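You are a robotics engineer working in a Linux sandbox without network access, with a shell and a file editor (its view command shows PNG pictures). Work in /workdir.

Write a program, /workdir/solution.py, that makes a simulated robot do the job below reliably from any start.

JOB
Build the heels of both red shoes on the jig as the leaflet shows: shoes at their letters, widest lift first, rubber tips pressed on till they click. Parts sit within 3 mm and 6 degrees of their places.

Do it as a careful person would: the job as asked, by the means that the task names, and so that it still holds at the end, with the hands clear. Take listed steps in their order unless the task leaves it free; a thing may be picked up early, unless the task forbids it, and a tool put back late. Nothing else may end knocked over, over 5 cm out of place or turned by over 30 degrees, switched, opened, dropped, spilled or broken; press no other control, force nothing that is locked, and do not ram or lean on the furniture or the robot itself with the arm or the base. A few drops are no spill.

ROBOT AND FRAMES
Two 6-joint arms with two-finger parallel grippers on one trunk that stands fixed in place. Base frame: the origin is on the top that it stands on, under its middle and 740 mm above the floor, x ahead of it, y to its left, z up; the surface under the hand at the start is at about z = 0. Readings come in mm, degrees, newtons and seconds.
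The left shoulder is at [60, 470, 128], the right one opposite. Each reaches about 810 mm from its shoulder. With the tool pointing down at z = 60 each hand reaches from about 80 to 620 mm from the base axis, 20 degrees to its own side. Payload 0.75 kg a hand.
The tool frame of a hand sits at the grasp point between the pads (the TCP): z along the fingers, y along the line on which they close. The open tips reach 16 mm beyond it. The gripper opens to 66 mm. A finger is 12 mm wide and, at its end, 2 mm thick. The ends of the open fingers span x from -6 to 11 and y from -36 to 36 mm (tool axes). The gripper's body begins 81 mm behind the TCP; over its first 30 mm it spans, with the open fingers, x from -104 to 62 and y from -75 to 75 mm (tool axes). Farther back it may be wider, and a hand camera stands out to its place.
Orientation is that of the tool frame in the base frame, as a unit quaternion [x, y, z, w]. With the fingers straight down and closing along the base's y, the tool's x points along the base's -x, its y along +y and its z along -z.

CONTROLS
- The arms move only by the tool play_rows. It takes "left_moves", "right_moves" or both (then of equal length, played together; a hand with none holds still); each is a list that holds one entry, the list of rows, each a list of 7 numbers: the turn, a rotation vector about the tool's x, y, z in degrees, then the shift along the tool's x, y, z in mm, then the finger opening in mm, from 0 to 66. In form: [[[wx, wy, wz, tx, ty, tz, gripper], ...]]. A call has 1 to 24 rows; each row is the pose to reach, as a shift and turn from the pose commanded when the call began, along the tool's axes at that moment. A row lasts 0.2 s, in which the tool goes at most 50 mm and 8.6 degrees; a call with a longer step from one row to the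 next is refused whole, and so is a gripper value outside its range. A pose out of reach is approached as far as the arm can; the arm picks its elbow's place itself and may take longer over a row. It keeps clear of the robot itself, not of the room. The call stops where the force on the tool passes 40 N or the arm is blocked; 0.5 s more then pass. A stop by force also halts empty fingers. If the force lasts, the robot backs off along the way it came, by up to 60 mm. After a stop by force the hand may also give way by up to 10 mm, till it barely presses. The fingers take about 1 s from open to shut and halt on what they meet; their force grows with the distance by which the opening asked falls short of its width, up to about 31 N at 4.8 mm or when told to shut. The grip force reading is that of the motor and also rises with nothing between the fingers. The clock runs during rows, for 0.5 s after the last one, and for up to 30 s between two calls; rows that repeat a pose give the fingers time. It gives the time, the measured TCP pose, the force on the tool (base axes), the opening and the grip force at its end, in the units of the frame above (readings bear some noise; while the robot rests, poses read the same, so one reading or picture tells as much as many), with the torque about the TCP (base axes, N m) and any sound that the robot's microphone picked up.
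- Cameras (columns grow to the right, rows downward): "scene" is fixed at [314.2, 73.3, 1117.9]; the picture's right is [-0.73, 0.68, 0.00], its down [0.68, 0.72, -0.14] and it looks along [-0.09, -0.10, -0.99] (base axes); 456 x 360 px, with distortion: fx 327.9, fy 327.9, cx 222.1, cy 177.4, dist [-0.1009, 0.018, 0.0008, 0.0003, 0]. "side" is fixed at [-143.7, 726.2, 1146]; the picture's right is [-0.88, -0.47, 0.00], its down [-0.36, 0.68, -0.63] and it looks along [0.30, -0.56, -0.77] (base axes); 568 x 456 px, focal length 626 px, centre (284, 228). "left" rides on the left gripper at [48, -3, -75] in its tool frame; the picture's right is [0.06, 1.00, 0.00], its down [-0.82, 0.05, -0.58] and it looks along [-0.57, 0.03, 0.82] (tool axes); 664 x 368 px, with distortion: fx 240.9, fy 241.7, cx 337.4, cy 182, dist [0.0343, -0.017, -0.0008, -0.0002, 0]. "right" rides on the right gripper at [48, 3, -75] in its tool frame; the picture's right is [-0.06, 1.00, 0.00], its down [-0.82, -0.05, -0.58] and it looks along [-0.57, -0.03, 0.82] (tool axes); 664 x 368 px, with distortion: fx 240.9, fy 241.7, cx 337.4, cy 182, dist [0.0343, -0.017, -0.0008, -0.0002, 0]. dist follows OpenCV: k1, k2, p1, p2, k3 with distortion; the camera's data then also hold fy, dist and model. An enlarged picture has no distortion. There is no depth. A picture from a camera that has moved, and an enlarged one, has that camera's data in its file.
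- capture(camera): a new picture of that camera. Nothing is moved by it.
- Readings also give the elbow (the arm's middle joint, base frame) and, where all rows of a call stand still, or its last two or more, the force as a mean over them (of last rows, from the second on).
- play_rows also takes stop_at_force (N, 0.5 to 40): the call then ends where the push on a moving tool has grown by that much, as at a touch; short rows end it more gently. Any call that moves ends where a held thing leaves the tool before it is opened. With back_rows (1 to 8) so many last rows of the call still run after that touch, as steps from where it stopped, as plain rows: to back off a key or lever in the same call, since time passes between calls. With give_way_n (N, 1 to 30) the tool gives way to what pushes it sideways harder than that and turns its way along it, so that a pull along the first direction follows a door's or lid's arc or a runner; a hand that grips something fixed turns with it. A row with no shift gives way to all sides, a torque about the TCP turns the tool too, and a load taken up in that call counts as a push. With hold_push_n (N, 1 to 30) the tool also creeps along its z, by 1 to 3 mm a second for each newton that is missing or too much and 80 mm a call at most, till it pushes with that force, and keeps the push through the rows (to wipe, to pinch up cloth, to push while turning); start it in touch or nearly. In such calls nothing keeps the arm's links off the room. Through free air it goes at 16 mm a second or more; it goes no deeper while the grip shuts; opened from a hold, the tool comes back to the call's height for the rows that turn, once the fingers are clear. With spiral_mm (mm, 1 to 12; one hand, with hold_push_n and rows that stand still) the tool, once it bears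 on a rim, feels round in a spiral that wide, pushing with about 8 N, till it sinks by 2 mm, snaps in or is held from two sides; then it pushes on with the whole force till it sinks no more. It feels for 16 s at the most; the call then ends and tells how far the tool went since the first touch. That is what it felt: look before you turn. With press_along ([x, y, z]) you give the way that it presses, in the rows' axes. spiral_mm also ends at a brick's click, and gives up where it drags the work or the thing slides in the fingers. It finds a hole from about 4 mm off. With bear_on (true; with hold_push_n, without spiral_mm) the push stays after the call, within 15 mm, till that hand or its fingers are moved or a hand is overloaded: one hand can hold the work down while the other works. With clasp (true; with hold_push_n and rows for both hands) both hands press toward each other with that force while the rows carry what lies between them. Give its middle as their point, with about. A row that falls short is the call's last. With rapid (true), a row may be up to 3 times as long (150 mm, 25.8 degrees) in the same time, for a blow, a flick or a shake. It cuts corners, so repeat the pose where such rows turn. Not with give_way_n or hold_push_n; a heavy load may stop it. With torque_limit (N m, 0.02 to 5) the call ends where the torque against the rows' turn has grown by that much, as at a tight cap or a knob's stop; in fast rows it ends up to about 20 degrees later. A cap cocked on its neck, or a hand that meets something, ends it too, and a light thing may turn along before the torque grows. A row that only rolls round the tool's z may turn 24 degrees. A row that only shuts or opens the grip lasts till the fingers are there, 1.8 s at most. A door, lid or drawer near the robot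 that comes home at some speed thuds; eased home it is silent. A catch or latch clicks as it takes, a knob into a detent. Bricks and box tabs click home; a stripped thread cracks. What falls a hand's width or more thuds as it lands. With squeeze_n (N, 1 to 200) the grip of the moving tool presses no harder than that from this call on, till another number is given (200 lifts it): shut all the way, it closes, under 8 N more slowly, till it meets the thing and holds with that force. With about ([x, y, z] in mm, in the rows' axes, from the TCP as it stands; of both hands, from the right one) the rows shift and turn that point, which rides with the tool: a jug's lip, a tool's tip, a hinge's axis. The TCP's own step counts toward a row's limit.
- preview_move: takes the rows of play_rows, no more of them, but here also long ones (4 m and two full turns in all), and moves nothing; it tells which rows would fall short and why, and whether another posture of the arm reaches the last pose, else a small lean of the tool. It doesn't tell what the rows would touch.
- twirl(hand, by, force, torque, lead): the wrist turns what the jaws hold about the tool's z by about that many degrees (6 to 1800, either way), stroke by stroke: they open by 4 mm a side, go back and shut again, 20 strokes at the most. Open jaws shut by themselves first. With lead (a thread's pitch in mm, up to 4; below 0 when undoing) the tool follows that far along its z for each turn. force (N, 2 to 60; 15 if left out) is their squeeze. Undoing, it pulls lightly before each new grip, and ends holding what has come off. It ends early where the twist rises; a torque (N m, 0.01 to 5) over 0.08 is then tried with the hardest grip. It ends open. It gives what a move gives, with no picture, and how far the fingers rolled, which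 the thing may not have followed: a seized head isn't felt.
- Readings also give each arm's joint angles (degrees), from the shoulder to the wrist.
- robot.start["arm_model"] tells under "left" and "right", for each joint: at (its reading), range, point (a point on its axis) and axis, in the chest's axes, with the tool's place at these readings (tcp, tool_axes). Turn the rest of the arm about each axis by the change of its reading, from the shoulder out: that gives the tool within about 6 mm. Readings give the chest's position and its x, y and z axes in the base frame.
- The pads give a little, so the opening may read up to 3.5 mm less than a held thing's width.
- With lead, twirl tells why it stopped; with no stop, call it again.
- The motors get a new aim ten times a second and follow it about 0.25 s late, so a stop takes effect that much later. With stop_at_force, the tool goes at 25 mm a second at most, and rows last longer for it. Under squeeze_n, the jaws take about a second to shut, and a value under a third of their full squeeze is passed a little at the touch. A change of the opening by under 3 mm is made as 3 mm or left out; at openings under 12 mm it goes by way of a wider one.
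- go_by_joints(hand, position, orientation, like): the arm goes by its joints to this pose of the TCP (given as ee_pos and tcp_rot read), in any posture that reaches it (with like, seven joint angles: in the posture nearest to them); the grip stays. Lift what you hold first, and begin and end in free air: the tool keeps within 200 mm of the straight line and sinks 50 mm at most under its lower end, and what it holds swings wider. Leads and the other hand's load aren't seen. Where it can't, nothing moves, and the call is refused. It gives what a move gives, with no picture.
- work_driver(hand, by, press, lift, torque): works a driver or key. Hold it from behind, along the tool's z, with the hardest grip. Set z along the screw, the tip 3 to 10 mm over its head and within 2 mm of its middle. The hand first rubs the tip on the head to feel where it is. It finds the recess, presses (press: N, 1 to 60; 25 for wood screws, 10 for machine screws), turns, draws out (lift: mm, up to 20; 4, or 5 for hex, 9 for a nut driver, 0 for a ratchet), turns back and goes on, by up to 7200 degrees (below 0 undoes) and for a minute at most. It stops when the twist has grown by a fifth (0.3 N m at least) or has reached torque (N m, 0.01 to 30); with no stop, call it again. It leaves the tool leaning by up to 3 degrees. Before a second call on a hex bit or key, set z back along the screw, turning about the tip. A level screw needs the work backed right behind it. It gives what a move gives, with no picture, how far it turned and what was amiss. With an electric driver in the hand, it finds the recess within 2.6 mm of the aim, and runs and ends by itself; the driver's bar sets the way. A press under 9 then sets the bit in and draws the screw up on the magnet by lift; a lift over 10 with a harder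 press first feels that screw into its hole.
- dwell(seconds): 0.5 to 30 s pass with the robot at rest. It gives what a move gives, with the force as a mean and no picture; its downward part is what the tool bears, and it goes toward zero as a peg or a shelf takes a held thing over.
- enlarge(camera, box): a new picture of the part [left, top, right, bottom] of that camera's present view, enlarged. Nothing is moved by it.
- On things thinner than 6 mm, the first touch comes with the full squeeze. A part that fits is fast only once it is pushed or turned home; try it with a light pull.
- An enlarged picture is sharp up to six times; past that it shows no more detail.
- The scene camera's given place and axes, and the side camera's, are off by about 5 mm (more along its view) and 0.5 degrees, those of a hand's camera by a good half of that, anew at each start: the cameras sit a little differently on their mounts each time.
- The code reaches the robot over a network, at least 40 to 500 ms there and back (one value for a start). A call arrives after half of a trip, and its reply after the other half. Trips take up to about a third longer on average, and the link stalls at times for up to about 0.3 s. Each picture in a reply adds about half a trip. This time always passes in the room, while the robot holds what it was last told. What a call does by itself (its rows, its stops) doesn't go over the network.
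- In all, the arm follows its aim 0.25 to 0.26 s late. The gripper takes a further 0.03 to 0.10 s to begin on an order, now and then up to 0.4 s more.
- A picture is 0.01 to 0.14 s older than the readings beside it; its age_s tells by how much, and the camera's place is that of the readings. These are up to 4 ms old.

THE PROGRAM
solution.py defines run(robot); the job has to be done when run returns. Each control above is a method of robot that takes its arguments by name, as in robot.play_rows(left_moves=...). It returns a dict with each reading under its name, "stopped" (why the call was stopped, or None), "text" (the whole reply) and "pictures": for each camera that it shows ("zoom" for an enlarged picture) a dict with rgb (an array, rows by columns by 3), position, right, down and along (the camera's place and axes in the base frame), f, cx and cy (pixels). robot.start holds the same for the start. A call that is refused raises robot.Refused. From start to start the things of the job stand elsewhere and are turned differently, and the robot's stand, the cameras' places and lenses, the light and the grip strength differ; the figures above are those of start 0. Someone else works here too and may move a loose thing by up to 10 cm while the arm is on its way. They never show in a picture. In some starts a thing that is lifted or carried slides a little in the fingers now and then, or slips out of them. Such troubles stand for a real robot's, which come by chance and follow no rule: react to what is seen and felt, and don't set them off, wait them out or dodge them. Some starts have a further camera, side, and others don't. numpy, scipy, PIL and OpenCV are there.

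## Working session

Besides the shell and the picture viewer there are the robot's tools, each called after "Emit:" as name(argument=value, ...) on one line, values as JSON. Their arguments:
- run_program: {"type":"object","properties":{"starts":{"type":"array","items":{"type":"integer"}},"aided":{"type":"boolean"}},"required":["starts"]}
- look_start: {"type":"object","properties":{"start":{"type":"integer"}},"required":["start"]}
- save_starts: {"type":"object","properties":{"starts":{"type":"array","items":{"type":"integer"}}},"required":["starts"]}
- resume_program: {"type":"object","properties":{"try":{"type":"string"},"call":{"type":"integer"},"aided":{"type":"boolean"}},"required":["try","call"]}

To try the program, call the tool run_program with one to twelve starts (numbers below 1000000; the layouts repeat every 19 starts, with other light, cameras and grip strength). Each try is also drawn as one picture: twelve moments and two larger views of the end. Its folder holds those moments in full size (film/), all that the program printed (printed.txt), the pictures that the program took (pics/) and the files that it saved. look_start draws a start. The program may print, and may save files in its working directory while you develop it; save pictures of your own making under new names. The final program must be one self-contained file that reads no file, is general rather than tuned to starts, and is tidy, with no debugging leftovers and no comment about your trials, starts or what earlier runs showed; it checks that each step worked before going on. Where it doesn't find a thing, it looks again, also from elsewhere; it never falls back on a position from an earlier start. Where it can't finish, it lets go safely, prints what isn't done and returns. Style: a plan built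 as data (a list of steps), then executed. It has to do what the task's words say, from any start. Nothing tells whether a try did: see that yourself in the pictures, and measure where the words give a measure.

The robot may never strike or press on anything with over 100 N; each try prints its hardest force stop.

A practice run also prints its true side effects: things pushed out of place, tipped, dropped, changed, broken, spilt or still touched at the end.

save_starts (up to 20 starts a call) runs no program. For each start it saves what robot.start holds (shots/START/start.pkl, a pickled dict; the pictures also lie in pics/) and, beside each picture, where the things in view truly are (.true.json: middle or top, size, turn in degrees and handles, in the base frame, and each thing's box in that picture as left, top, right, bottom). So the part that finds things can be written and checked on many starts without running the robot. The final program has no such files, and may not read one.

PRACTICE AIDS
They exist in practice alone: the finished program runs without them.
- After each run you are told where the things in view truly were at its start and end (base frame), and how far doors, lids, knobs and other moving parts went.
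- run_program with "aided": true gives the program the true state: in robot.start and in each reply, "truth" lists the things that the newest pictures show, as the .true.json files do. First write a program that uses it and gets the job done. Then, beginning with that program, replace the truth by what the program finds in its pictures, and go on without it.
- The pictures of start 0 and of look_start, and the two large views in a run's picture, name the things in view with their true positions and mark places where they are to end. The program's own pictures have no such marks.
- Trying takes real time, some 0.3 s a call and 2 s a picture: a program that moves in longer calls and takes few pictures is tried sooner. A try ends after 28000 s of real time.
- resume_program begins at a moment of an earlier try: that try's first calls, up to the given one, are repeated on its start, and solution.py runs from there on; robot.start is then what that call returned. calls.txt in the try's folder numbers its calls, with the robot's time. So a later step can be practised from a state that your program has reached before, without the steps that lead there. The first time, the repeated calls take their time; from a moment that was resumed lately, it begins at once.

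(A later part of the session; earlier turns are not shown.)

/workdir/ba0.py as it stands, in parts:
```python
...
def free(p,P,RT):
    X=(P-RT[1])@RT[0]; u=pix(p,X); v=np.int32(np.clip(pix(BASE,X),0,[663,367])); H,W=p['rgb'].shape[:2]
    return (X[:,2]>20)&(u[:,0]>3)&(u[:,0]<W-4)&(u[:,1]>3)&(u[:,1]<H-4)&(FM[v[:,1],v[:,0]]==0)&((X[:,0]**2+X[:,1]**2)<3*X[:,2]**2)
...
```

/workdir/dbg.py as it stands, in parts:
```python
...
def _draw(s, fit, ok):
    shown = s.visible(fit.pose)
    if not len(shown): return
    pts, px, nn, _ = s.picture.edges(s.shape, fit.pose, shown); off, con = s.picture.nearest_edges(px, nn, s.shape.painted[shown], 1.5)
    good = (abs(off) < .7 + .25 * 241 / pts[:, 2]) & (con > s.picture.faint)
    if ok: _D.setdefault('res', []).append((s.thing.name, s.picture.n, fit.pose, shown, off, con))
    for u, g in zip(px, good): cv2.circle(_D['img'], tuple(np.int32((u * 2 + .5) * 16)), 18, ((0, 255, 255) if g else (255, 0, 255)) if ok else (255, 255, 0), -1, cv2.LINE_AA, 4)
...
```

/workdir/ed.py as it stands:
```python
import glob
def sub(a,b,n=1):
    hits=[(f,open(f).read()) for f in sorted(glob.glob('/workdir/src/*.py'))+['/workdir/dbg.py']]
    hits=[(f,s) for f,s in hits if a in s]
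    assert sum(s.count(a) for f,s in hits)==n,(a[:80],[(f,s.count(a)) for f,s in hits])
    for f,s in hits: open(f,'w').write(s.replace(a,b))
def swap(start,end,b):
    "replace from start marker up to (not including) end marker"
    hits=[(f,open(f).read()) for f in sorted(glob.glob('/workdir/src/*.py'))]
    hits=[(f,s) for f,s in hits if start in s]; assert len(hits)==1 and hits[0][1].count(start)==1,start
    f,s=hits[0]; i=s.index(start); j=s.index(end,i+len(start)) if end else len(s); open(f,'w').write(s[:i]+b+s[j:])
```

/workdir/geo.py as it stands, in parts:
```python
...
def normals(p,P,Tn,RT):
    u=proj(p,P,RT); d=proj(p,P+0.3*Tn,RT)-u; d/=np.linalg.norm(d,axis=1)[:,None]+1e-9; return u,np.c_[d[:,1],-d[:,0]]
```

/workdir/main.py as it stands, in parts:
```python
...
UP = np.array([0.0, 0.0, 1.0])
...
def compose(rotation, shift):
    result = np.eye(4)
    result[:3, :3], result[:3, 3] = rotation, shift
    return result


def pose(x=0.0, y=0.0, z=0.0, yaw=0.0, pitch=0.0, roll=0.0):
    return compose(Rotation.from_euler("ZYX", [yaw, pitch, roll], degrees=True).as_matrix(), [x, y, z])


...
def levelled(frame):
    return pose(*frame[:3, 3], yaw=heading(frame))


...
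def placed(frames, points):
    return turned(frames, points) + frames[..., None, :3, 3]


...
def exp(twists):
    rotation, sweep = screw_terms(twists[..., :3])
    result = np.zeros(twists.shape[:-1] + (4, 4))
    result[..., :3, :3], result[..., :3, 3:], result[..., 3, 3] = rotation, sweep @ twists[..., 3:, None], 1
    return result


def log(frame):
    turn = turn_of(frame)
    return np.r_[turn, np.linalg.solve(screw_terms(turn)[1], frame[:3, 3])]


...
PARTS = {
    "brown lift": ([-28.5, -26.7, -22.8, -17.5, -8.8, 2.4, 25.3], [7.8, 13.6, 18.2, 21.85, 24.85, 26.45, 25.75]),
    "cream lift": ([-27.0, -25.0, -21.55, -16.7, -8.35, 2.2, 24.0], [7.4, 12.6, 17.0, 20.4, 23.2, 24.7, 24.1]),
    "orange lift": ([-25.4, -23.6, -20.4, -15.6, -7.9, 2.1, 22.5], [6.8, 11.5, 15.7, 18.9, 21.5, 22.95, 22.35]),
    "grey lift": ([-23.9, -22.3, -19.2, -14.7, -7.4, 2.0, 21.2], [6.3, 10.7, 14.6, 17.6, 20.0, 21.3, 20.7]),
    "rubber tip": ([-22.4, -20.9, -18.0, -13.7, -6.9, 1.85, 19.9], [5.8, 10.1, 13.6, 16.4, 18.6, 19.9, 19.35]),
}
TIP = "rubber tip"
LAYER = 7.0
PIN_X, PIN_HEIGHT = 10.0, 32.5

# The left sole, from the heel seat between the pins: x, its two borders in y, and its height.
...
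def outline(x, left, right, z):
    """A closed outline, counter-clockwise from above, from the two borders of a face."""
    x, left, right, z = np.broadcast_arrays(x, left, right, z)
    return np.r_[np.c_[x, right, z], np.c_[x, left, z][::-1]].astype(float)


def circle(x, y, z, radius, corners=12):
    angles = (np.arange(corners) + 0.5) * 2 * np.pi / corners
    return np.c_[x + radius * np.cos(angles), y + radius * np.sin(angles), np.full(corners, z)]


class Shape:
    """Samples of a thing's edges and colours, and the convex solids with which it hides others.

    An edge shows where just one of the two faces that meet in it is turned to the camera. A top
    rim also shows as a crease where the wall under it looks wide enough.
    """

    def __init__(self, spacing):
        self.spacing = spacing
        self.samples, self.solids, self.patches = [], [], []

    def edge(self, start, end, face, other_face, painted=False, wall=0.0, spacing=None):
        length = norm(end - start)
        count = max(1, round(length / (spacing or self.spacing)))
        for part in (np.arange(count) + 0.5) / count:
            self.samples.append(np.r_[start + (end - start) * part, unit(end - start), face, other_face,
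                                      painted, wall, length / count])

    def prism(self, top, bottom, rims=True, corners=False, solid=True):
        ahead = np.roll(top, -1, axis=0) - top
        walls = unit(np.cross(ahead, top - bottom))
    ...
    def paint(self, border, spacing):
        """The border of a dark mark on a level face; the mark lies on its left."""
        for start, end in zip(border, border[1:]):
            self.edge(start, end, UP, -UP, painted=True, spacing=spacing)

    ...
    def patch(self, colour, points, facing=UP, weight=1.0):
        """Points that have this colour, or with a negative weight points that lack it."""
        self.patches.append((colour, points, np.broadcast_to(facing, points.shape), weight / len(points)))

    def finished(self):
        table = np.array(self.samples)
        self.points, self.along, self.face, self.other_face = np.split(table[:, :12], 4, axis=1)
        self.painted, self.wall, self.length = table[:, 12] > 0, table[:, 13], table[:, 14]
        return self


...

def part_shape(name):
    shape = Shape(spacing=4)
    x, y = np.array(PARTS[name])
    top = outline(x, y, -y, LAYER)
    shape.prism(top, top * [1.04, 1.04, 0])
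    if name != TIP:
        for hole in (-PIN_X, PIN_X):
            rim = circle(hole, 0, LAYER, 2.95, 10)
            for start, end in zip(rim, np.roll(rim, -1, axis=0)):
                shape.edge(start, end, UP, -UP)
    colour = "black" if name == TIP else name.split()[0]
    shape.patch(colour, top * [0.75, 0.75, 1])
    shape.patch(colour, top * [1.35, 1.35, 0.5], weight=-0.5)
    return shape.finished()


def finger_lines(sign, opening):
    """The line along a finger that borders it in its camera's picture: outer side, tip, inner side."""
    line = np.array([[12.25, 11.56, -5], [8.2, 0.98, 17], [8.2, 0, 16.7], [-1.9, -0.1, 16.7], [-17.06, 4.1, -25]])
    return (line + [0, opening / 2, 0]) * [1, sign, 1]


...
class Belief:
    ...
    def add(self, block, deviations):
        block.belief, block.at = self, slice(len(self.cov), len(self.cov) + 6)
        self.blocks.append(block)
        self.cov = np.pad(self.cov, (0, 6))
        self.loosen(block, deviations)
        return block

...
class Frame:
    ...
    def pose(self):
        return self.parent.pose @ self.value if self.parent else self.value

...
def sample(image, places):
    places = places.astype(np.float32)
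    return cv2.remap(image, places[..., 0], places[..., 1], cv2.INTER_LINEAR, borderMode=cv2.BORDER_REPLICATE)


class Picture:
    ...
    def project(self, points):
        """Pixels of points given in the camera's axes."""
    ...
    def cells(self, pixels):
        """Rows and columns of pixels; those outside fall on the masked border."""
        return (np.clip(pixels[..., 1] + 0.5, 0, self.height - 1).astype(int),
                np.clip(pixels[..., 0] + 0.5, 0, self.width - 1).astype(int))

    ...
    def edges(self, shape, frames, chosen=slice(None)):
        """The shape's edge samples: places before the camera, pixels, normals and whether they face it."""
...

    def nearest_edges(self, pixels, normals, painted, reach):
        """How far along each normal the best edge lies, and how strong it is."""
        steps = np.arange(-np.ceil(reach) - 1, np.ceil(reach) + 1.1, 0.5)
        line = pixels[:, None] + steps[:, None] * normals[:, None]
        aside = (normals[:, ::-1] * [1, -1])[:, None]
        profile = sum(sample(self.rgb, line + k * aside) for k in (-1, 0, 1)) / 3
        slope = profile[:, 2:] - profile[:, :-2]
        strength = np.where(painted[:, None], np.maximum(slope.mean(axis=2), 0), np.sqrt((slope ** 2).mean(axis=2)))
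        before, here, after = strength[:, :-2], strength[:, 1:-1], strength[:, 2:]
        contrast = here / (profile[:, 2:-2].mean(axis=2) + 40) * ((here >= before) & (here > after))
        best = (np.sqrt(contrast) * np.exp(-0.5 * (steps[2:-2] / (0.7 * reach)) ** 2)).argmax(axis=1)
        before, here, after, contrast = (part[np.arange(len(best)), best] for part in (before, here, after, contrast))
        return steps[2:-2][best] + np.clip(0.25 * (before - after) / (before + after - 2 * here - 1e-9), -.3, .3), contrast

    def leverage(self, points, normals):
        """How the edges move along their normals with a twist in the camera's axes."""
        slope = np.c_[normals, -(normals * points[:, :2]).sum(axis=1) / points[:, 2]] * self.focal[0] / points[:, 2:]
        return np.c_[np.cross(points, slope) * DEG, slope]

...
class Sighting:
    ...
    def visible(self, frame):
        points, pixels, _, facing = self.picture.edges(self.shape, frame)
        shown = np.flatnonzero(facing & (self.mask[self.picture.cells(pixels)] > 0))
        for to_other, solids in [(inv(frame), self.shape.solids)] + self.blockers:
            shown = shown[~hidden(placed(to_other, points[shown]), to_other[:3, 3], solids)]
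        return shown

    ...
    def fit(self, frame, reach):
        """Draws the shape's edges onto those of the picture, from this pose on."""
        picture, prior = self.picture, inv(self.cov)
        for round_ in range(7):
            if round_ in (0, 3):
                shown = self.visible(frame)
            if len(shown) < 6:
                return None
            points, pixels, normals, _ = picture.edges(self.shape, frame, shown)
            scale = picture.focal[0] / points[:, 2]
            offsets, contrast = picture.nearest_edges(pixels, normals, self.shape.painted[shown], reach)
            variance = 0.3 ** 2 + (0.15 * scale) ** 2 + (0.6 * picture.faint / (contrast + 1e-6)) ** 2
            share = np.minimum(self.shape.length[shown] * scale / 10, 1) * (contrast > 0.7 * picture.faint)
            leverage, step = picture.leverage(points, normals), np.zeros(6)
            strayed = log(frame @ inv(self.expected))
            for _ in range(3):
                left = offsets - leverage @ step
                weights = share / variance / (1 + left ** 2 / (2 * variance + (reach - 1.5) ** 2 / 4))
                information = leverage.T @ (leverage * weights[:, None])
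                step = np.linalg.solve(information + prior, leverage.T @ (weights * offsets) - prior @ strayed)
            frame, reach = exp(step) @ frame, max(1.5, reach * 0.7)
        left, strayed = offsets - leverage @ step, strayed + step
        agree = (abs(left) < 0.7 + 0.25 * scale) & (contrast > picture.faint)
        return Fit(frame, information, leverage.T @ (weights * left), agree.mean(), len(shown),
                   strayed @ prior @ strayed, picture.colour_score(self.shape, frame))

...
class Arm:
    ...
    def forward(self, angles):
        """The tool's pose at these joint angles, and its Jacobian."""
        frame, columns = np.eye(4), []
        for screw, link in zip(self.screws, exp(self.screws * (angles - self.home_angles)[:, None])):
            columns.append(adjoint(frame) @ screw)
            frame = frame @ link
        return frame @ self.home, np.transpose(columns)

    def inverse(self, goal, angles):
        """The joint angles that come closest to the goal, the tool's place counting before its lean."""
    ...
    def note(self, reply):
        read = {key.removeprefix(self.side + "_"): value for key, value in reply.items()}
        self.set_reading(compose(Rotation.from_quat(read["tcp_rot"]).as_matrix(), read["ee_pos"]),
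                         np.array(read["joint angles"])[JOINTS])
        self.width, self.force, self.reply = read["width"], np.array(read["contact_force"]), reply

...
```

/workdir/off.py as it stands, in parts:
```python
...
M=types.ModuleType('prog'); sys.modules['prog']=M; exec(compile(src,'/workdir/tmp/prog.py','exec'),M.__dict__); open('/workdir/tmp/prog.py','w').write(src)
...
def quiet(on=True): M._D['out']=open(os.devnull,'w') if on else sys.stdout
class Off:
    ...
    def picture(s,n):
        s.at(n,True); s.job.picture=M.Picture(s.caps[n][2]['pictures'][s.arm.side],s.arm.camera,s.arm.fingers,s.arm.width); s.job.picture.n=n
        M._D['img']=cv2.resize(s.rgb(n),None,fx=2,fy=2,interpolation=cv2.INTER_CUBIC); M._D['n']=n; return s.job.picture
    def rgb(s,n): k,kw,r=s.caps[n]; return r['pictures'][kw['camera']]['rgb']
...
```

```bash
cd /workdir && awk '/STEP put the rubber tip on the right/{f=1} f' runs/016_start4/trace.txt | sed 's/  */ /g; s/\[ /[/g; s/ \]/]/g' | cut -c1-150 | grep -v -E '^ - left|PIC' | sed -n '36,90p'; echo ......; awk '/STEP press the right/{f=1} f' runs/016_start4/trace.txt | sed 's/  */ /g; s/\[ /[/g; s/ \]/]/g' | cut -c1-170
```

```text
 + right rubber tip n30 sup0.80 sur1 col0.30 in hand [-32.1 -4.1 -41.7] ypr[-1.5 -1.9 -3.4] sd [1.6 2.7 0.6 0.6 0.6 0.7]
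 + right board n47 sup0.68 sur1 col0.31 in room [340.9 -302.2 -0.5] ypr[0.6 -0.1 0.1] sd [0. 0.1 0.1 1.1 1. 0.4]
 play right 10 t687 [289.1 -75.6 188.2] ypr[1.1 2.2 2.3] trail [-0.8 0.7 -0.3] F [-1.6 -2.9 -0.2] w 39.3 
 + right rubber tip n30 sup0.80 sur2 col0.31 in hand [-32.4 -4.8 -41.] ypr[-2.6 0.3 -6.7] sd [1.4 2.7 0.6 0.6 0.6 0.6]
 - right board n35 sup0.54 sur1 col0.32
 play right 11 t692 [288.5 -74.5 192.7] ypr[2. -0.5 6.5] trail [-0.2 1.8 1.2] F [0.2 -0.3 2.] w 39.3 
 + right rubber tip n31 sup0.77 sur2 col0.23 in hand [-33.5 -6.8 -37.3] ypr[-0.7 7.7 -1.] sd [1.3 2.7 0.5 0.6 0.6 0.7]
 - right board n27 sup0.37 sur0 col0.18
 play right 11 t696 [284.4 -71.3 190.8] ypr[0.9 -7.8 0.3] trail [-0.1 1.1 1.3] F [-0.2 -0.1 2.2] w 39.3 
 + right rubber tip n32 sup0.75 sur8 col0.32 in hand [-33.7 -4.5 -36.2] ypr[2.5 7.6 4.7] sd [1.1 2.5 0.5 0.6 0.6 0.7]
 play right 10 t701 [284.4 -70.2 189.8] ypr[-2.1 -7.6 -4.7] trail [-0.4 1.6 1.6] F [-0.3 0.9 2.6] w 39.3 
 + right rubber tip n34 sup0.85 sur4 col0.29 in hand [-34.1 -2.9 -35.4] ypr[4.5 7.7 8.6] sd [1. 2.1 0.6 0.6 0.6 0.6]
SETBACK the right hand does not come to its place call 354
STEP put the rubber tip on the right shoe call 354
 + right rubber tip n35 sup0.86 sur1 col0.31 in hand [-34.6 -2.5 -33.8] ypr[5.4 7.3 10.5] sd [0.9 2.2 0.6 0.6 0.6 0.6]
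 + right board n48 sup0.69 sur0 col0.41 in room [340.9 -302.2 -0.5] ypr[0.6 -0.1 0.1] sd [0. 0.1 0.1 1.1 1. 0.4]
 play right 11 t706 [286.8 -69.2 189.9] ypr[-4.1 -7.5 -12.2] trail [0.1 3.2 -10.6] F [3.1 9.6 1.6] w 39.3 
 + right rubber tip n38 sup0.79 sur6 col0.30 in hand [-36.1 -0.4 -29.6] ypr[6.4 7.5 14.2] sd [0.7 1.9 0.5 0.6 0.6 0.6]
 + right board n50 sup0.68 sur1 col0.41 in room [340.9 -302.2 -0.5] ypr[0.6 -0.1 0.1] sd [0. 0.1 0.1 1.1 1. 0.4]
 + right shoe n79 sup0.87 sur1 col0.11 in jig [-82.9 -52.4 111.9] ypr[0. 0. -0.6] sd [0. 0. 0. 0.1 0.1 0.1]
 play right 10 t710 [288.1 -74.1 195.3] ypr[-5.2 -9.6 -12.3] trail [0.4 1.2 1.3] F [1.1 -0.1 2.1] w 39.3 
 - right rubber tip n34 sup0.50 sur6 col0.31
 + right board n44 sup0.68 sur0 col0.38 in room [340.8 -302.2 -0.5] ypr[0.6 -0.1 0.1] sd [0. 0.1 0.1 1.1 1. 0.4]
SETBACK the right rubber tip is not where it was call 359
STEP put the rubber tip on the right shoe call 359
 - right rubber tip n34 sup0.50 sur3 col0.30
SETBACK the right rubber tip is not where it was call 360
STEP put the rubber tip on the right shoe call 360
 - right rubber tip n41 sup0.49 sur16 col0.58
 + right rubber tip n38 sup0.66 sur12 col0.56 in hand [-11.1 2.1 -25.1] ypr[1.4 -6.5 3.6] sd [1. 1. 0.8 0.6 0.6 0.9]
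 play right 13 t717 [269.3 -77.7 188.6] ypr[-2.8 6.3 -4.4] trail [0.1 1.1 0.8] F [0.1 0.5 2.3] w 39.3 
 + right rubber tip n39 sup0.77 sur1 col0.46 in hand [-13.7 2. -25.5] ypr[1.5 -4.8 3.] sd [0.9 0.8 0.5 0.6 0.6 0.6]
 + right shoe n86 sup0.90 sur2 col0.23 in jig [-82.9 -52.4 111.9] ypr[0. 0. -0.6] sd [0. 0. 0. 0.1 0.1 0.1]
 play right 10 t722 [271.4 -77.8 175.2] ypr[-2.4 5. -3.4] trail [-0.2 1.5 2.] F [-0.2 1.5 1.9] w 39.3 
 + right rubber tip n39 sup0.85 sur2 col0.51 in hand [-18.7 1.9 -25.7] ypr[0.6 -1.9 2.4] sd [1.1 0.7 0.6 0.6 0.6 0.5]
 play right 10 t725 [276.1 -78.5 174.2] ypr[-1. 1.7 -3.] trail [0.5 1.1 1.6] F [0.6 0.8 2.1] w 39.3 
 + right rubber tip n39 sup0.87 sur7 col0.40 in hand [-25.5 2.6 -28.1] ypr[1.1 -1.8 2.9] sd [1. 0.7 0.5 0.6 0.6 0.5]
 play right 10 t729 [281.9 -78. 177.2] ypr[-1.5 1.5 -3.3] trail [-0.1 2. 1.9] F [-0.9 -0.8 1.6] w 39.3 
 + right rubber tip n43 sup0.79 sur2 col0.39 in hand [-27. 2.9 -30.5] ypr[1.6 0.3 4.] sd [1. 0.8 0.5 0.6 0.6 0.5]
 play right 10 t734 [282.8 -79.1 179.6] ypr[-2.2 -0.1 -4.6] trail [0.2 1.2 1.] F [-0.2 1.7 1.8] w 39.3 
 + right rubber tip n36 sup0.75 sur2 col0.38 in hand [-29.1 3.1 -33.4] ypr[1.2 -0.9 4.2] sd [0.9 1.1 0.6 0.6 0.6 0.5]
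 play right 10 t738 [285.7 -78.5 181.2] ypr[-1.6 0.7 -5.1] trail [0.4 1.2 -0.2] F [-0.1 0.5 2.9] w 39.3 
 + right rubber tip n31 sup0.71 sur3 col0.33 in hand [-29.6 3.7 -32.2] ypr[-0.6 0.9 2.1] sd [1.1 2.5 0.5 0.6 0.6 0.6]
 play right 10 t742 [285.7 -79.5 183.4] ypr[0.2 -0.9 -2.3] trail [0.9 1. 1.4] F [-0.3 0.4 1.4] w 39.0 
 + right rubber tip n31 sup0.68 sur2 col0.38 in hand [-30.6 2.6 -29.8] ypr[0.1 0.2 0.3] sd [1.1 2.7 0.5 0.6 0.6 0.6]
 play right 6 t745 [286.2 -78.9 167.5] ypr[-0.3 0.1 -1.5] trail [0.7 1.7 -1.7] F [0.3 4.8 1.8] w 39.0 
 == advance -3.1 miss [-0.2 0.6 -3.1]
 + right rubber tip n32 sup0.81 sur4 col0.43 in hand [-33. 2.3 -23.7] ypr[-1.1 2.4 -1.4] sd [1. 1.6 0.5 0.6 0.6 0.5]
 play right 1 t747 [286. -79.1 165.8] ypr[-0.2 0.1 -1.5] trail [0.5 1.5 -3.3] F [2.2 4.5 1.6] w 66.0 
 play right 7 t750 [286.8 -78.8 189.1] ypr[-0.4 0.3 -1.9] trail [0.2 -1.2 -4.2] F [-2.8 -5.1 -2.2] w 66.0 
 + right shoe n97 sup0.94 sur0 col0.27 in jig [-82.9 -52.4 111.9] ypr[0. 0. -0.6] sd [0. 0. 0. 0.1 0.1 0.1]
 + right rubber tip n30 sup0.87 sur2 col0.26 in right shoe [-1.6 -0.4 29.1] ypr[-0.9 -1. 0.8] sd [1.3 1.7 0.4 0.3 0.2 0.4]
 play right 10 t753 [291. -327.8 238.] ypr[0.3 0.5 -0.2] trail [2.7 2.4 -0.5] F [3.2 2.5 2.2] w 66.0 
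STEP put the rubber tip on the left shoe call 381
 play left 19 t758 [451.7 334.3 77.5] ypr[-1.6 0.7 -1.] trail [-0.6 -3.9 2.6] F [-0.4 -0.3 1.4] w 66.0 
......
STEP press the right tip home call 423
 play right 1 t837 [289.2 -330.1 237.7] ypr[0.1 0.5 -0.1] trail [0.9 0.2 -0.8] F [0.6 -0.2 -0.9] w 0.0 
 play right 17 t841 [258.9 -76.7 172.2] ypr[-0.9 0.2 -0.9] trail [-0.1 1.4 1.4] F [-0.1 0.1 1.7] w 0.0 
PIC 171 right call 426 tool [259.1 -76.7 171.8] ypr[-0.9 0.4 -0.9] cpu 96
 play right 10 t845 [260.4 -78. 171.7] ypr[-0.4 0.4 -0.5] trail [0.4 0.3 0.9] F [-0.6 1.1 1.8] w 0.0 
PIC 172 right call 428 tool [260.6 -77.7 171.6] ypr[-0.4 0.5 -0.5] cpu 97
 play right 10 t849 [260. -76. 172.] ypr[-0.6 0.4 -0.8] trail [0.3 1.7 0.9] F [-1.5 -1.3 0.8] w 0.0 
PIC 173 right call 430 tool [259.9 -76. 171.8] ypr[-0.7 0.5 -0.8] cpu 97
 play right 6 t852 [260. -77. 161.7] ypr[-0.7 0.4 -0.8] trail [0.4 1.4 1.5] F [-0.7 1.3 2.1] w 0.0 
 == advance 0.5 miss [0.1 0. 0.5]
 play right 20 {'hold_push_n': 28} t856 [259.4 -70.2 156.] ypr[-0.4 -0.8 2.8] trail [-0.4 8.2 -4.2] F [-1.4 0.6 32.] w 0.0 
 play right 4 t858 [259. -79.8 161.5] ypr[-0.6 0.7 -1.4] trail [-0.7 -1.9 -36.6] F [-3.1 -5.3 -2.4] w 0.0 
 play right 1 t860 [259.4 -79.4 161.8] ypr[-0.5 0.6 -1.3] trail [-0.3 -1.5 -36.3] F [-1.6 -2. -1.1] w 65.7 
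PIC 174 right call 435 tool [259.7 -79. 161.8] ypr[-0.6 0.7 -1.3] cpu 97
 + right shoe n96 sup0.96 sur0 col0.31 in jig [-83. -51.6 112.5] ypr[-1.1 0.2 -2.] sd [0.2 0.2 0.1 0.3 0.2 0.5]
 + right rubber tip n45 sup0.91 sur5 col0.22 in right shoe [-3.4 -0.4 26.1] ypr[-1.1 -0.4 -0.] sd [0.7 0.6 0.3 0.3 0.2 0.5]
 play right 10 t864 [290.9 -328.4 204.1] ypr[-0.2 0.1 0.4] trail [2.3 1.8 -34.5] F [3.4 3.4 0.3] w 65.7 
STEP press the left tip home call 436
 play left 1 t866 [289.9 332.8 230.5] ypr[-0.8 0.3 0.6] trail [-2. -0.2 -1.6] F [1.6 -2. 1.] w 0.0 
 play left 18 t871 [259.4 28.9 172.7] ypr[-1.7 -0.8 0.2] trail [-3.2 -1.5 5.4] F [-0.9 0.8 0.2] w 0.0 
PIC 175 left call 439 tool [259.1 29. 172.2] ypr[-1.7 -0.7 0.3] cpu 98
 play left 10 t874 [261.1 27.5 176.6] ypr[-0.5 0.3 -0.1] trail [-2.2 -1.4 6.1] F [0.6 -1.5 1.8] w 0.0 
PIC 176 left call 441 tool [260.7 27.8 176.4] ypr[-0.6 0.2 -0.1] cpu 98
 play left 6 t877 [261.3 26.8 165.1] ypr[-0.5 0.2 -0.1] trail [-1.3 -2.1 6.] F [-0.7 -1.8 1.8] w 0.0 
 == advance 0.2 miss [1.3 -0.5 0.2]
 play left 20 {'hold_push_n': 28} t882 [260.3 22.4 156.6] ypr[-0.8 -1.3 -4.] trail [-2.3 -6.6 -3.3] F [0.3 -3.8 32.] w 0.0 
 play left 4 t884 [258.9 32.2 157.7] ypr[-0.7 0.2 0.7] trail [-3.9 3.6 -39.3] F [-3.8 7.6 -2.4] w 0.0 
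 play left 1 t886 [259.3 32.4 157.8] ypr[-0.7 0.1 0.8] trail [-3.5 3.9 -39.2] F [-0.1 0.1 -0.7] w 66.0 
PIC 177 left call 446 tool [259. 32.4 157.6] ypr[-0.8 0.2 0.8] cpu 99
 - left shoe n76 sup0.46 sur3 col0.35
 + left shoe n77 sup0.97 sur0 col0.35 in jig [-83.2 49.9 112.2] ypr[1.9 0.3 1.1] sd [0.2 0.2 0.1 0.3 0.2 0.5]
 + left rubber tip n47 sup0.89 sur21 col0.14 in left shoe [-3.2 0.4 25.7] ypr[0.3 -0.2 0.3] sd [0.6 0.5 0.4 0.3 0.2 0.5]
 play left 14 t891 [290.5 331.5 194.8] ypr[0.1 0.7 -0.] trail [-1. 0.2 -41.4] F [1.5 -1.3 0.9] w 66.0 
STEP clear the right hand call 447
 play right 3 t893 [289.5 -330.2 203.9] ypr[-0.2 0.2 0.4] trail [1.1 -0.4 -34.6] F [1.4 1.6 0.2] w 65.7 
STEP clear the left hand call 448
 play left 3 t894 [290.3 333. 194.4] ypr[0.1 0.8 0.] trail [-1.2 1.6 -42.1] F [1.7 -1.4 0.4] w 66.0 
right bias [-1.2 0.2 -0.1 1.1 0. -2.8] mount [-0.1 -0.2 0.4 -3.1 -3.8 -0.1] fingers [-0.2 -0.4 -0.2 -0.2 -0. -0.9] stand [0.2 0. 0.1 3.9 0. 1.5] lag [-0.4 -0.2 0.4 0.8 -0
left bias [0.2 0. 0.1 0.8 -3.4 -1.1] mount [-0.2 -0.1 0.1 1.2 -1. 8.7] fingers [0.2 -0.2 -0.1 -0. 0.1 -0.4] stand [-0.1 0. -0.1 2.7 2. 1.7] lag [-0.3 0.6 0.1 -0.2 0.1 -0.
```

```bash
cd /workdir && cat > t20.py <<'E'
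from off import *
quiet()
def rect(O,n,name,z,S=14,R=30,level=True,gain=1):
    p=O.picture(n); T=O.T[name].pose
    if level: T=M.levelled(T)
    g=np.arange(-R,R,1/S); Y,X=np.meshgrid(-g,-g)
    P=np.stack([X,Y,np.full_like(X,z)],-1).reshape(-1,3)
    u=p.project(M.placed(M.inv(p.camera.pose)@T,P)).reshape(X.shape+(2,)).astype(np.float32)
    im=cv2.remap(O.rgb(n),u[...,0],u[...,1],cv2.INTER_CUBIC)
    im=np.uint8(np.clip(im*float(gain),0,255))
    for v in range(-R+10,R,10):
        k=int((R-v)*S); im[k,::6]=(255,0,0); im[::6,k]=(255,0,0)
    return im
if __name__=='__main__':
    O=Off('016_start3')
    ims=[rect(O,n,nm,7,S=9,gain=3) for n,nm in ((94,'right rubber tip'),(95,'right rubber tip'),(96,'right rubber tip'),(107,'left rubber tip'),(108,'left rubber tip'),(109,'left rubber tip'))]
    cv2.imwrite('tmp/a.png',np.vstack([np.hstack(ims[:3]),np.hstack(ims[3:])])[:,:,::-1])
E
python t20.py
```

```text
(no output)
```

View /workdir/tmp/a.png

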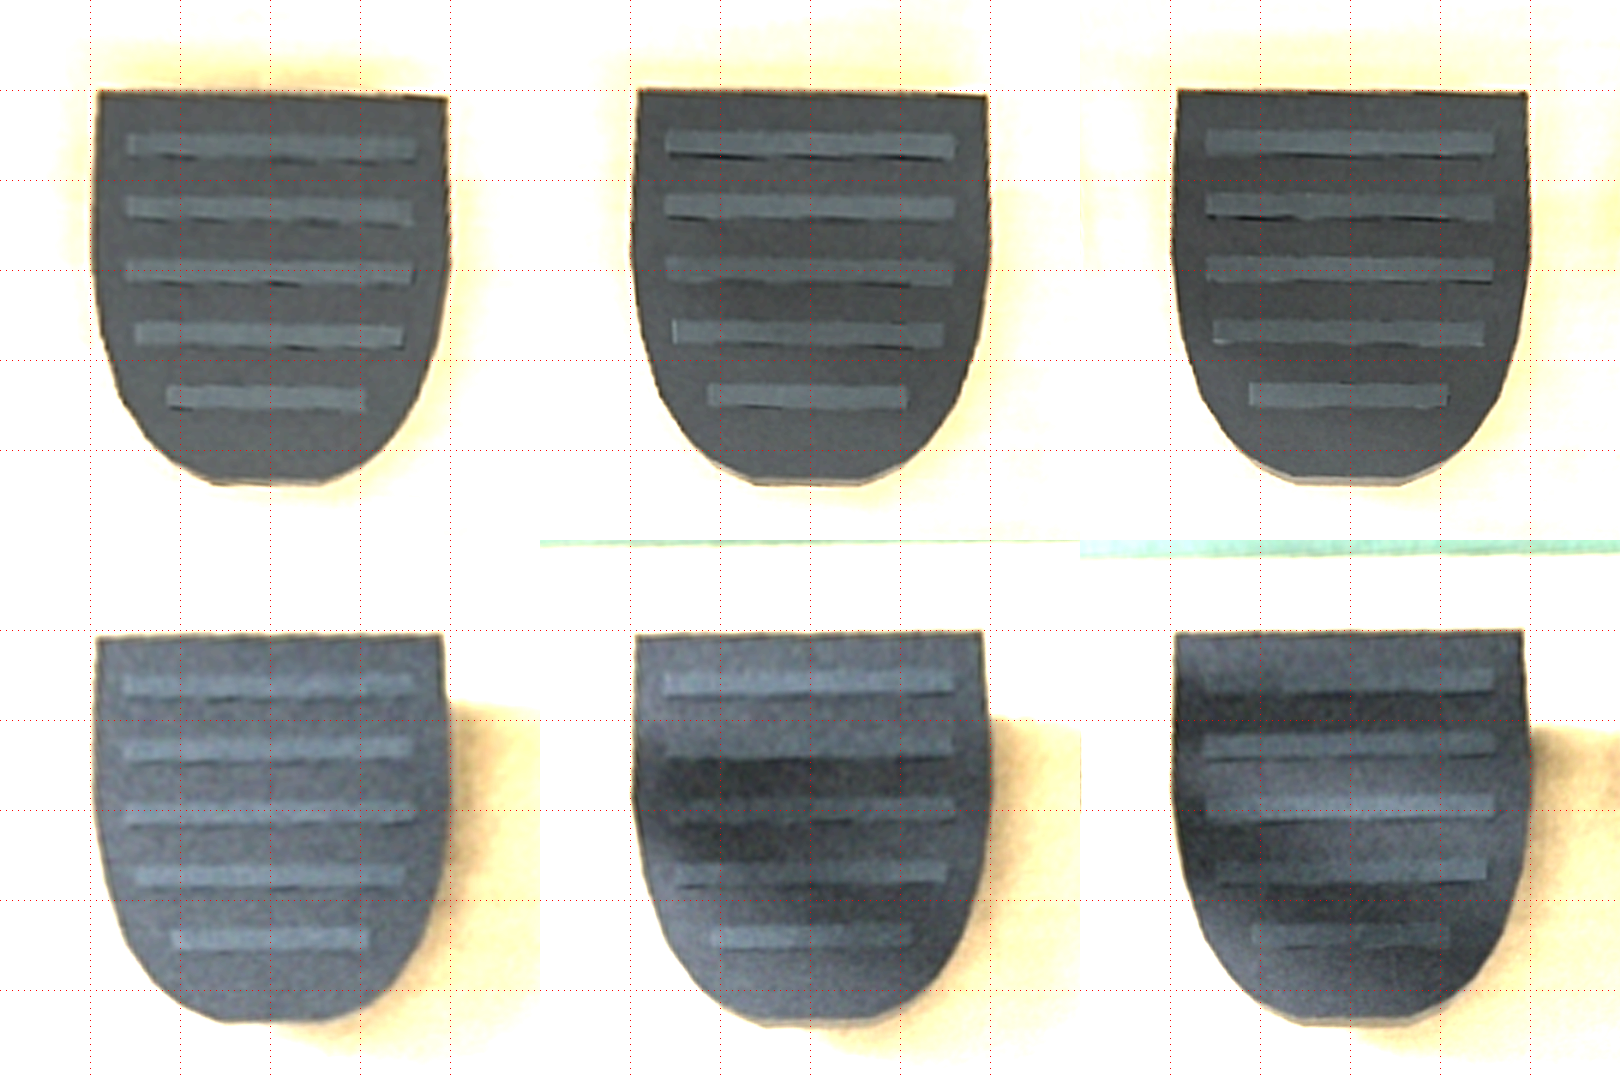

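```bash
cd /workdir && cat > t21.py <<'E'
from off import *
quiet()
from scipy.spatial.transform import Rotation as Rot
np.set_printoptions(precision=2,suppress=True)
for run in ('016_start3','016_start4'):
    O=Off(run); j=O.job; D={s:[] for s in j.arms}; aim={s:a.reading for s,a in j.arms.items()}; bad=set()
    for k,kw,r in O.R['log']:
        if k!='play_rows': continue
        s='left' if 'left_moves' in kw else 'right'; a=j.arms[s]; row=np.array(kw[s+'_moves'][0][-1])
        aim[s]=aim[s]@M.compose(Rot.from_rotvec(row[:3],degrees=True).as_matrix(),row[3:6]); a.note(r)
        if 'hold_push_n' in kw: bad.add(s); print(r['text'][:700])
        if s in bad: continue
        dq=a.inverse(aim[s],a.angles)-a.angles; T,J=a.forward(a.angles)
        F=np.array(r[s+'_contact_force']); N=np.array(r[s+'_torque'])
        v=J[3:]+M.DEG*np.cross(J[:3].T,T[:3,3]).T
        tau=-(v.T@F/1000/M.DEG+J[:3].T@N)
        D[s].append(np.r_[dq,tau,r[s+'_grip_force'],r[s+'_width'],r['clock']])
    for s,d in D.items():
        d=np.array(d)
        print(run,s,[np.round(np.r_[np.polyfit(d[:,i],d[:,6+i],1),np.corrcoef(d[:,i],d[:,6+i])[0,1]],2).tolist() for i in range(6)])
    d=np.array(D['right']); print(d[-34:-8,-3:].T)
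E
python t21.py 2>&1 | cut -c1-420
```

```text
clock: 665.3
left_ee_pos: [282.8, 322.5, 236.5]
left_tcp_rot: [0.001, 0.999, -0.039, -0.017]
left_contact_force: [1.4, -1.3, 1.1]
left_mean force: [0.83, -1.16, 0.26]
left_torque: [-0.01, 0.04, 0.05]
left_width: 65.9
left_grip_force: 0.0
left_joint angles: [29.9, -17.8, 0.0, 107.1, 4.8, 90.2, 29.7]
left_elbow: [28.9, 488.2, 432.1]
right_ee_pos: [246.0, -16.2, 167.8]
right_tcp_rot: [0.022, 0.999, 0.049, 0.003]
right_contact_force: [-1.5, -0.7, 30.4]
right_mean force: [-0.44, 1.22, 28.19]
right_torque: [-0.25, 0.23, -0.01]
right_width: 0.0
right_grip_force: 25.8
right_joint angles: [67.0, 23.1, 0.0, 69.6, 1.8, 82.1, 69.2]
right_elbow: [126.9, -311.3, 381.0]
right joints allow a turn about the 
clock: 690.0
left_ee_pos: [244.5, 70.1, 169.5]
left_tcp_rot: [-0.004, 0.998, -0.055, -0.017]
left_contact_force: [-1.9, 1.0, 31.2]
left_mean force: [-1.74, 0.42, 28.3]
left_torque: [0.22, 0.17, 0.0]
left_width: 0.0
left_grip_force: 23.7
left_joint angles: [63.2, 13.1, 0.0, 84.3, 4.7, 77.8, 62.7]
left_elbow: [117.1, 358.0, 407.0]
right_ee_pos: [281.7, -329.6, 210.7]
right_tcp_rot: [0.021, 1.0, 0.021, 0.002]
right_contact_force: [1.2, 1.1, -0.5]
right_mean force: [1.65, 1.58, 0.53]
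right_torque: [0.0, -0.05, -0.03]
right_width: 65.9
right_grip_force: 0.1
right_joint angles: [30.9, -19.1, 0.0, 113.1, 1.9, 84.5, 33.0]
right_elbow: [24.0, -492.0, 430.9]
left joints allow a turn about the tool's z
016_start3 right [[0.7, 0.08, 0.38], [1.46, 0.52, 0.47], [1.98, -0.14, 0.69], [0.02, -0.11, 0.04], [0.56, 0.1, 0.25], [0.13, 0.0, 0.69]]
016_start3 left [[0.23, -0.18, 0.27], [1.44, -0.05, 0.54], [1.87, 0.9, 0.76], [-0.04, -0.18, -0.13], [0.06, 0.07, 0.04], [0.05, -0.05, 0.37]]
[[  0.    0.1   0.1   0.1  33.3  33.1  32.7  32.6  33.    0.1   0.    0.1   0.1   0.    0.   32.7  32.8  31.8  32.5  32.5  32.6  33.2  33.   32.6  32.7  32.9]
 [ 65.9  65.9  65.9  65.9  42.6  42.6  42.6  42.6  42.6  65.6  65.6  65.6  65.6  65.6  65.6  37.8  37.8  37.8  39.4  39.4  39.4  39.4  39.4  39.4  39.4  39.4]
 [383.1 430.5 434.2 437.2 440.1 442.6 449.  452.8 455.7 458.  460.6 464.5 507.6 511.4 514.4 517.1 519.6 526.  530.  533.9 537.9 542.  545.9 549.8 552.5 554. ]]
clock: 856.4
left_ee_pos: [279.2, 339.4, 230.9]
left_tcp_rot: [-0.005, 0.999, 0.027, -0.023]
left_contact_force: [1.3, -1.7, 0.3]
left_mean force: [1.4, -1.41, 0.72]
left_torque: [0.01, 0.04, 0.02]
left_width: 66.0
left_grip_force: 0.1
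left_joint angles: [31.7, -17.1, 0.0, 107.5, -1.2, 93.5, 32.1]
left_elbow: [33.0, 486.1, 432.0]
right_ee_pos: [251.1, -68.2, 155.5]
right_tcp_rot: [0.016, 1.0, 0.019, 0.015]
right_contact_force: [-1.4, 0.6, 32.0]
right_mean force: [-1.81, 1.17, 26.13]
right_torque: [-0.13, 0.31, -0.03]
right_width: 0.0
right_grip_force: 25.6
right_joint angles: [64.9, 15.7, 0.0, 83.0, -0.7, 78.5, 66.8]
right_elbow: [119.1, -344.1, 401.0]
right joints allow a turn about the too
clock: 882.0
left_ee_pos: [257.1, 32.4, 154.9]
left_tcp_rot: [-0.004, 1.0, -0.005, 0.006]
left_contact_force: [0.3, -3.8, 32.0]
left_mean force: [-0.37, -2.92, 25.33]
left_torque: [0.03, 0.24, 0.04]
left_width: 0.0
left_grip_force: 25.6
left_joint angles: [65.9, 24.4, 0.0, 69.9, -0.4, 85.0, 66.4]
left_elbow: [133.1, 307.9, 377.1]
right_ee_pos: [284.5, -328.7, 203.9]
right_tcp_rot: [0.016, 1.0, -0.006, 0.005]
right_contact_force: [1.5, 0.9, 0.8]
right_mean force: [1.61, 1.76, 0.48]
right_torque: [-0.01, -0.05, -0.02]
right_width: 65.7
right_grip_force: 0.1
right_joint angles: [32.9, -17.6, 0.0, 113.0, -0.9, 84.5, 34.7]
right_elbow: [31.9, -488.0, 431.8]
left joints allow a turn about the tool
016_start4 right [[0.49, 0.01, 0.26], [1.28, 0.71, 0.67], [1.57, 0.18, 0.71], [0.03, -0.11, 0.07], [0.22, 0.05, 0.14], [0.07, -0.01, 0.48]]
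016_start4 left [[0.5, -0.08, 0.34], [1.39, 0.31, 0.41], [1.9, 0.76, 0.71], [0.13, -0.08, 0.24], [0.3, 0.08, 0.17], [0.08, -0.03, 0.46]]
[[ 32.3  32.   32.6  33.5  33.1  33.4  32.5  33.   32.9  32.9  33.2  32.7  32.7  32.9  32.9  32.5  33.   32.6  32.8  32.7  32.4  33.   33.2  33.5  32.6  33. ]
 [ 37.8  37.8  37.8  39.   39.3  39.3  39.3  39.3  39.3  39.3  39.3  39.3  39.3  39.3  39.3  39.3  39.3  39.3  39.3  39.3  39.3  39.3  39.3  39.3  39.   39. ]
 [638.5 644.8 645.9 650.3 654.5 658.3 662.2 666.1 670.  675.1 679.3 683.2 687.4 691.9 696.5 700.6 705.8 709.9 717.4 721.5 725.4 729.3 733.5 737.6 741.7 744.9]]
```

```bash
cd /workdir && python - <<'E'
from ed import *
sub('''    An edge shows where just one of the two faces that meet in it is turned to the camera. A top
    rim also shows as a crease where the wall under it looks wide enough.
    """

    def __init__(self, spacing):
        self.spacing = spacing
        self.samples, self.solids, self.patches = [], [], []

    def edge(self, start, end, face, other_face, painted=False, wall=0.0, spacing=None):''','''    An edge shows where just one of the two faces that meet in it is turned to the camera. A top
    rim also shows as a crease where the wall under it looks wide enough. A plain shape is of one
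    colour, which lies on the left of its edges.
    """

    def __init__(self, spacing, plain=False):
        self.spacing, self.plain = spacing, plain
        self.samples, self.solids, self.patches = [], [], []

    def edge(self, start, end, face, other_face, painted=False, wall=0.0, spacing=None):''')
swap('def part_shape(name):','def finger_lines','''def part_shape(name):
    shape = Shape(spacing=4, plain=True)
    x, y = np.array(PARTS[name])
    top = outline(x, y, -y, LAYER)
    shape.prism(top, top * [1.04, 1.04, 0])
    if name == TIP:
        for middle, half in RIBS.items():
            rib = outline([middle - 1.3, middle + 1.3], half, -half, LAYER + 0.3)
            shape.paint(rib[[0, 3, 2, 1, 0]], 10)
    else:
        for hole in (-PIN_X, PIN_X):
            rim = circle(hole, 0, LAYER, 2.95, 10)
            for start, end in zip(rim, np.roll(rim, 1, axis=0)):
                shape.edge(start, end, UP, -UP)
    colour = "black" if name == TIP else name.split()[0]
    shape.patch(colour, top * [0.75, 0.75, 1])
    shape.patch(colour, top * [1.35, 1.35, 0.5], weight=-0.5)
    return shape.finished()


''')
sub('''TIP = "rubber tip"
''','''TIP = "rubber tip"
# Where the ribs of a tip's tread lie, and their half lengths.
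RIBS = {-14: 11, -7: 15, 0: 16, 7: 16, 14: 16}
''')
swap('    def nearest_edges(','    def leverage(','''    def tint(self, shape, frame):
        """The colour that a plain shape shows at this pose, as logarithms."""
        if shape.plain:
            pixels = self.project(placed(frame, shape.patches[0][1]))
            shown = self.free[self.cells(pixels)] > 0
            if shown.any():
                return np.median(np.log(self.rgb[self.cells(pixels[shown])] + 8), axis=0)
        return None

    def nearest_edges(self, pixels, normals, painted, reach, tint):
        """How far along each normal the best edge lies, and how strong it is."""
        steps = np.arange(-np.ceil(reach) - 2, np.ceil(reach) + 2.1, 0.5)
        line = pixels[:, None] + steps[:, None] * normals[:, None]
        aside = (normals[:, ::-1] * [1, -1])[:, None]
        profile = sum(sample(self.rgb, line + k * aside) for k in (-1, 0, 1)) / 3
        slope = profile[:, 4:-2] - profile[:, 2:-4]
        strength = np.where(painted[:, None], np.maximum(slope.mean(axis=2), 0), np.sqrt((slope ** 2).mean(axis=2)))
        before, here, after = strength[:, :-2], strength[:, 1:-1], strength[:, 2:]
        contrast = here / (profile[:, 4:-4].mean(axis=2) + 40) * ((here >= before) & (here > after))
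        if tint is not None:
            inside = np.log(profile[:, :-8] + 8) - tint
            contrast *= 9 * inside.std(axis=2) + abs(inside.mean(axis=2) + 0.15) / 0.62 < 1.25
        best = (np.sqrt(contrast) * np.exp(-0.5 * (steps[4:-4] / (0.7 * reach)) ** 2)).argmax(axis=1)
        before, here, after, contrast = (part[np.arange(len(best)), best] for part in (before, here, after, contrast))
        return steps[4:-4][best] + np.clip(0.25 * (before - after) / (before + after - 2 * here - 1e-9), -.3, .3), contrast

''')
sub('''                shown = self.visible(frame)
            if len(shown) < 6:''','''                shown, tint = self.visible(frame), picture.tint(self.shape, frame)
            if len(shown) < 6:''')
sub('self.shape.painted[shown], reach)','self.shape.painted[shown], reach, tint)')
sub('s.shape.painted[shown], 1.5)','s.shape.painted[shown], 1.5, s.picture.tint(s.shape, fit.pose))')
E
cat > t22.py <<'E'
# refine part outlines: parts lie level on the boards
from off import *
import pickle
quiet()
np.set_printoptions(precision=2,suppress=True,linewidth=200)
groups={}
for run in sys.argv[1:]:
    O=Off(run)
    for n,(side,w,a,b) in O.snaps.items():
        if len(w)==1 and ('lift' in w[0] or 'tip' in w[0]):
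            p=O.picture(n); t=O.T[w[0]]
            if t.parent is None and t.pose[2,3]<25:
                groups.setdefault((run,w[0]),[]).append((O.caps[n][2]['pictures'][side]|{},p.camera.pose.copy(),t.pose.copy(),p.free.copy()))
pickle.dump(groups,open('tmp/partviews.pkl','wb')); print({k:len(v) for k,v in groups.items()})
E
python t22.py 016_start3 016_start4
```

```text
{('016_start3', 'right brown lift'): 3, ('016_start3', 'left brown lift'): 3, ('016_start3', 'right cream lift'): 3, ('016_start3', 'left cream lift'): 3, ('016_start3', 'right orange lift'): 3, ('016_start3', 'left orange lift'): 3, ('016_start3', 'right grey lift'): 3, ('016_start3', 'left grey lift'): 3, ('016_start3', 'right rubber tip'): 3, ('016_start3', 'left rubber tip'): 3, ('016_start4', 'right brown lift'): 3, ('016_start4', 'left brown lift'): 3, ('016_start4', 'right cream lift'): 3, ('016_start4', 'left cream lift'): 3, ('016_start4', 'right orange lift'): 3, ('016_start4', 'left orange lift'): 3, ('016_start4', 'right grey lift'): 3, ('016_start4', 'left grey lift'): 3, ('016_start4', 'right rubber tip'): 3, ('016_start4', 'left rubber tip'): 4}
```

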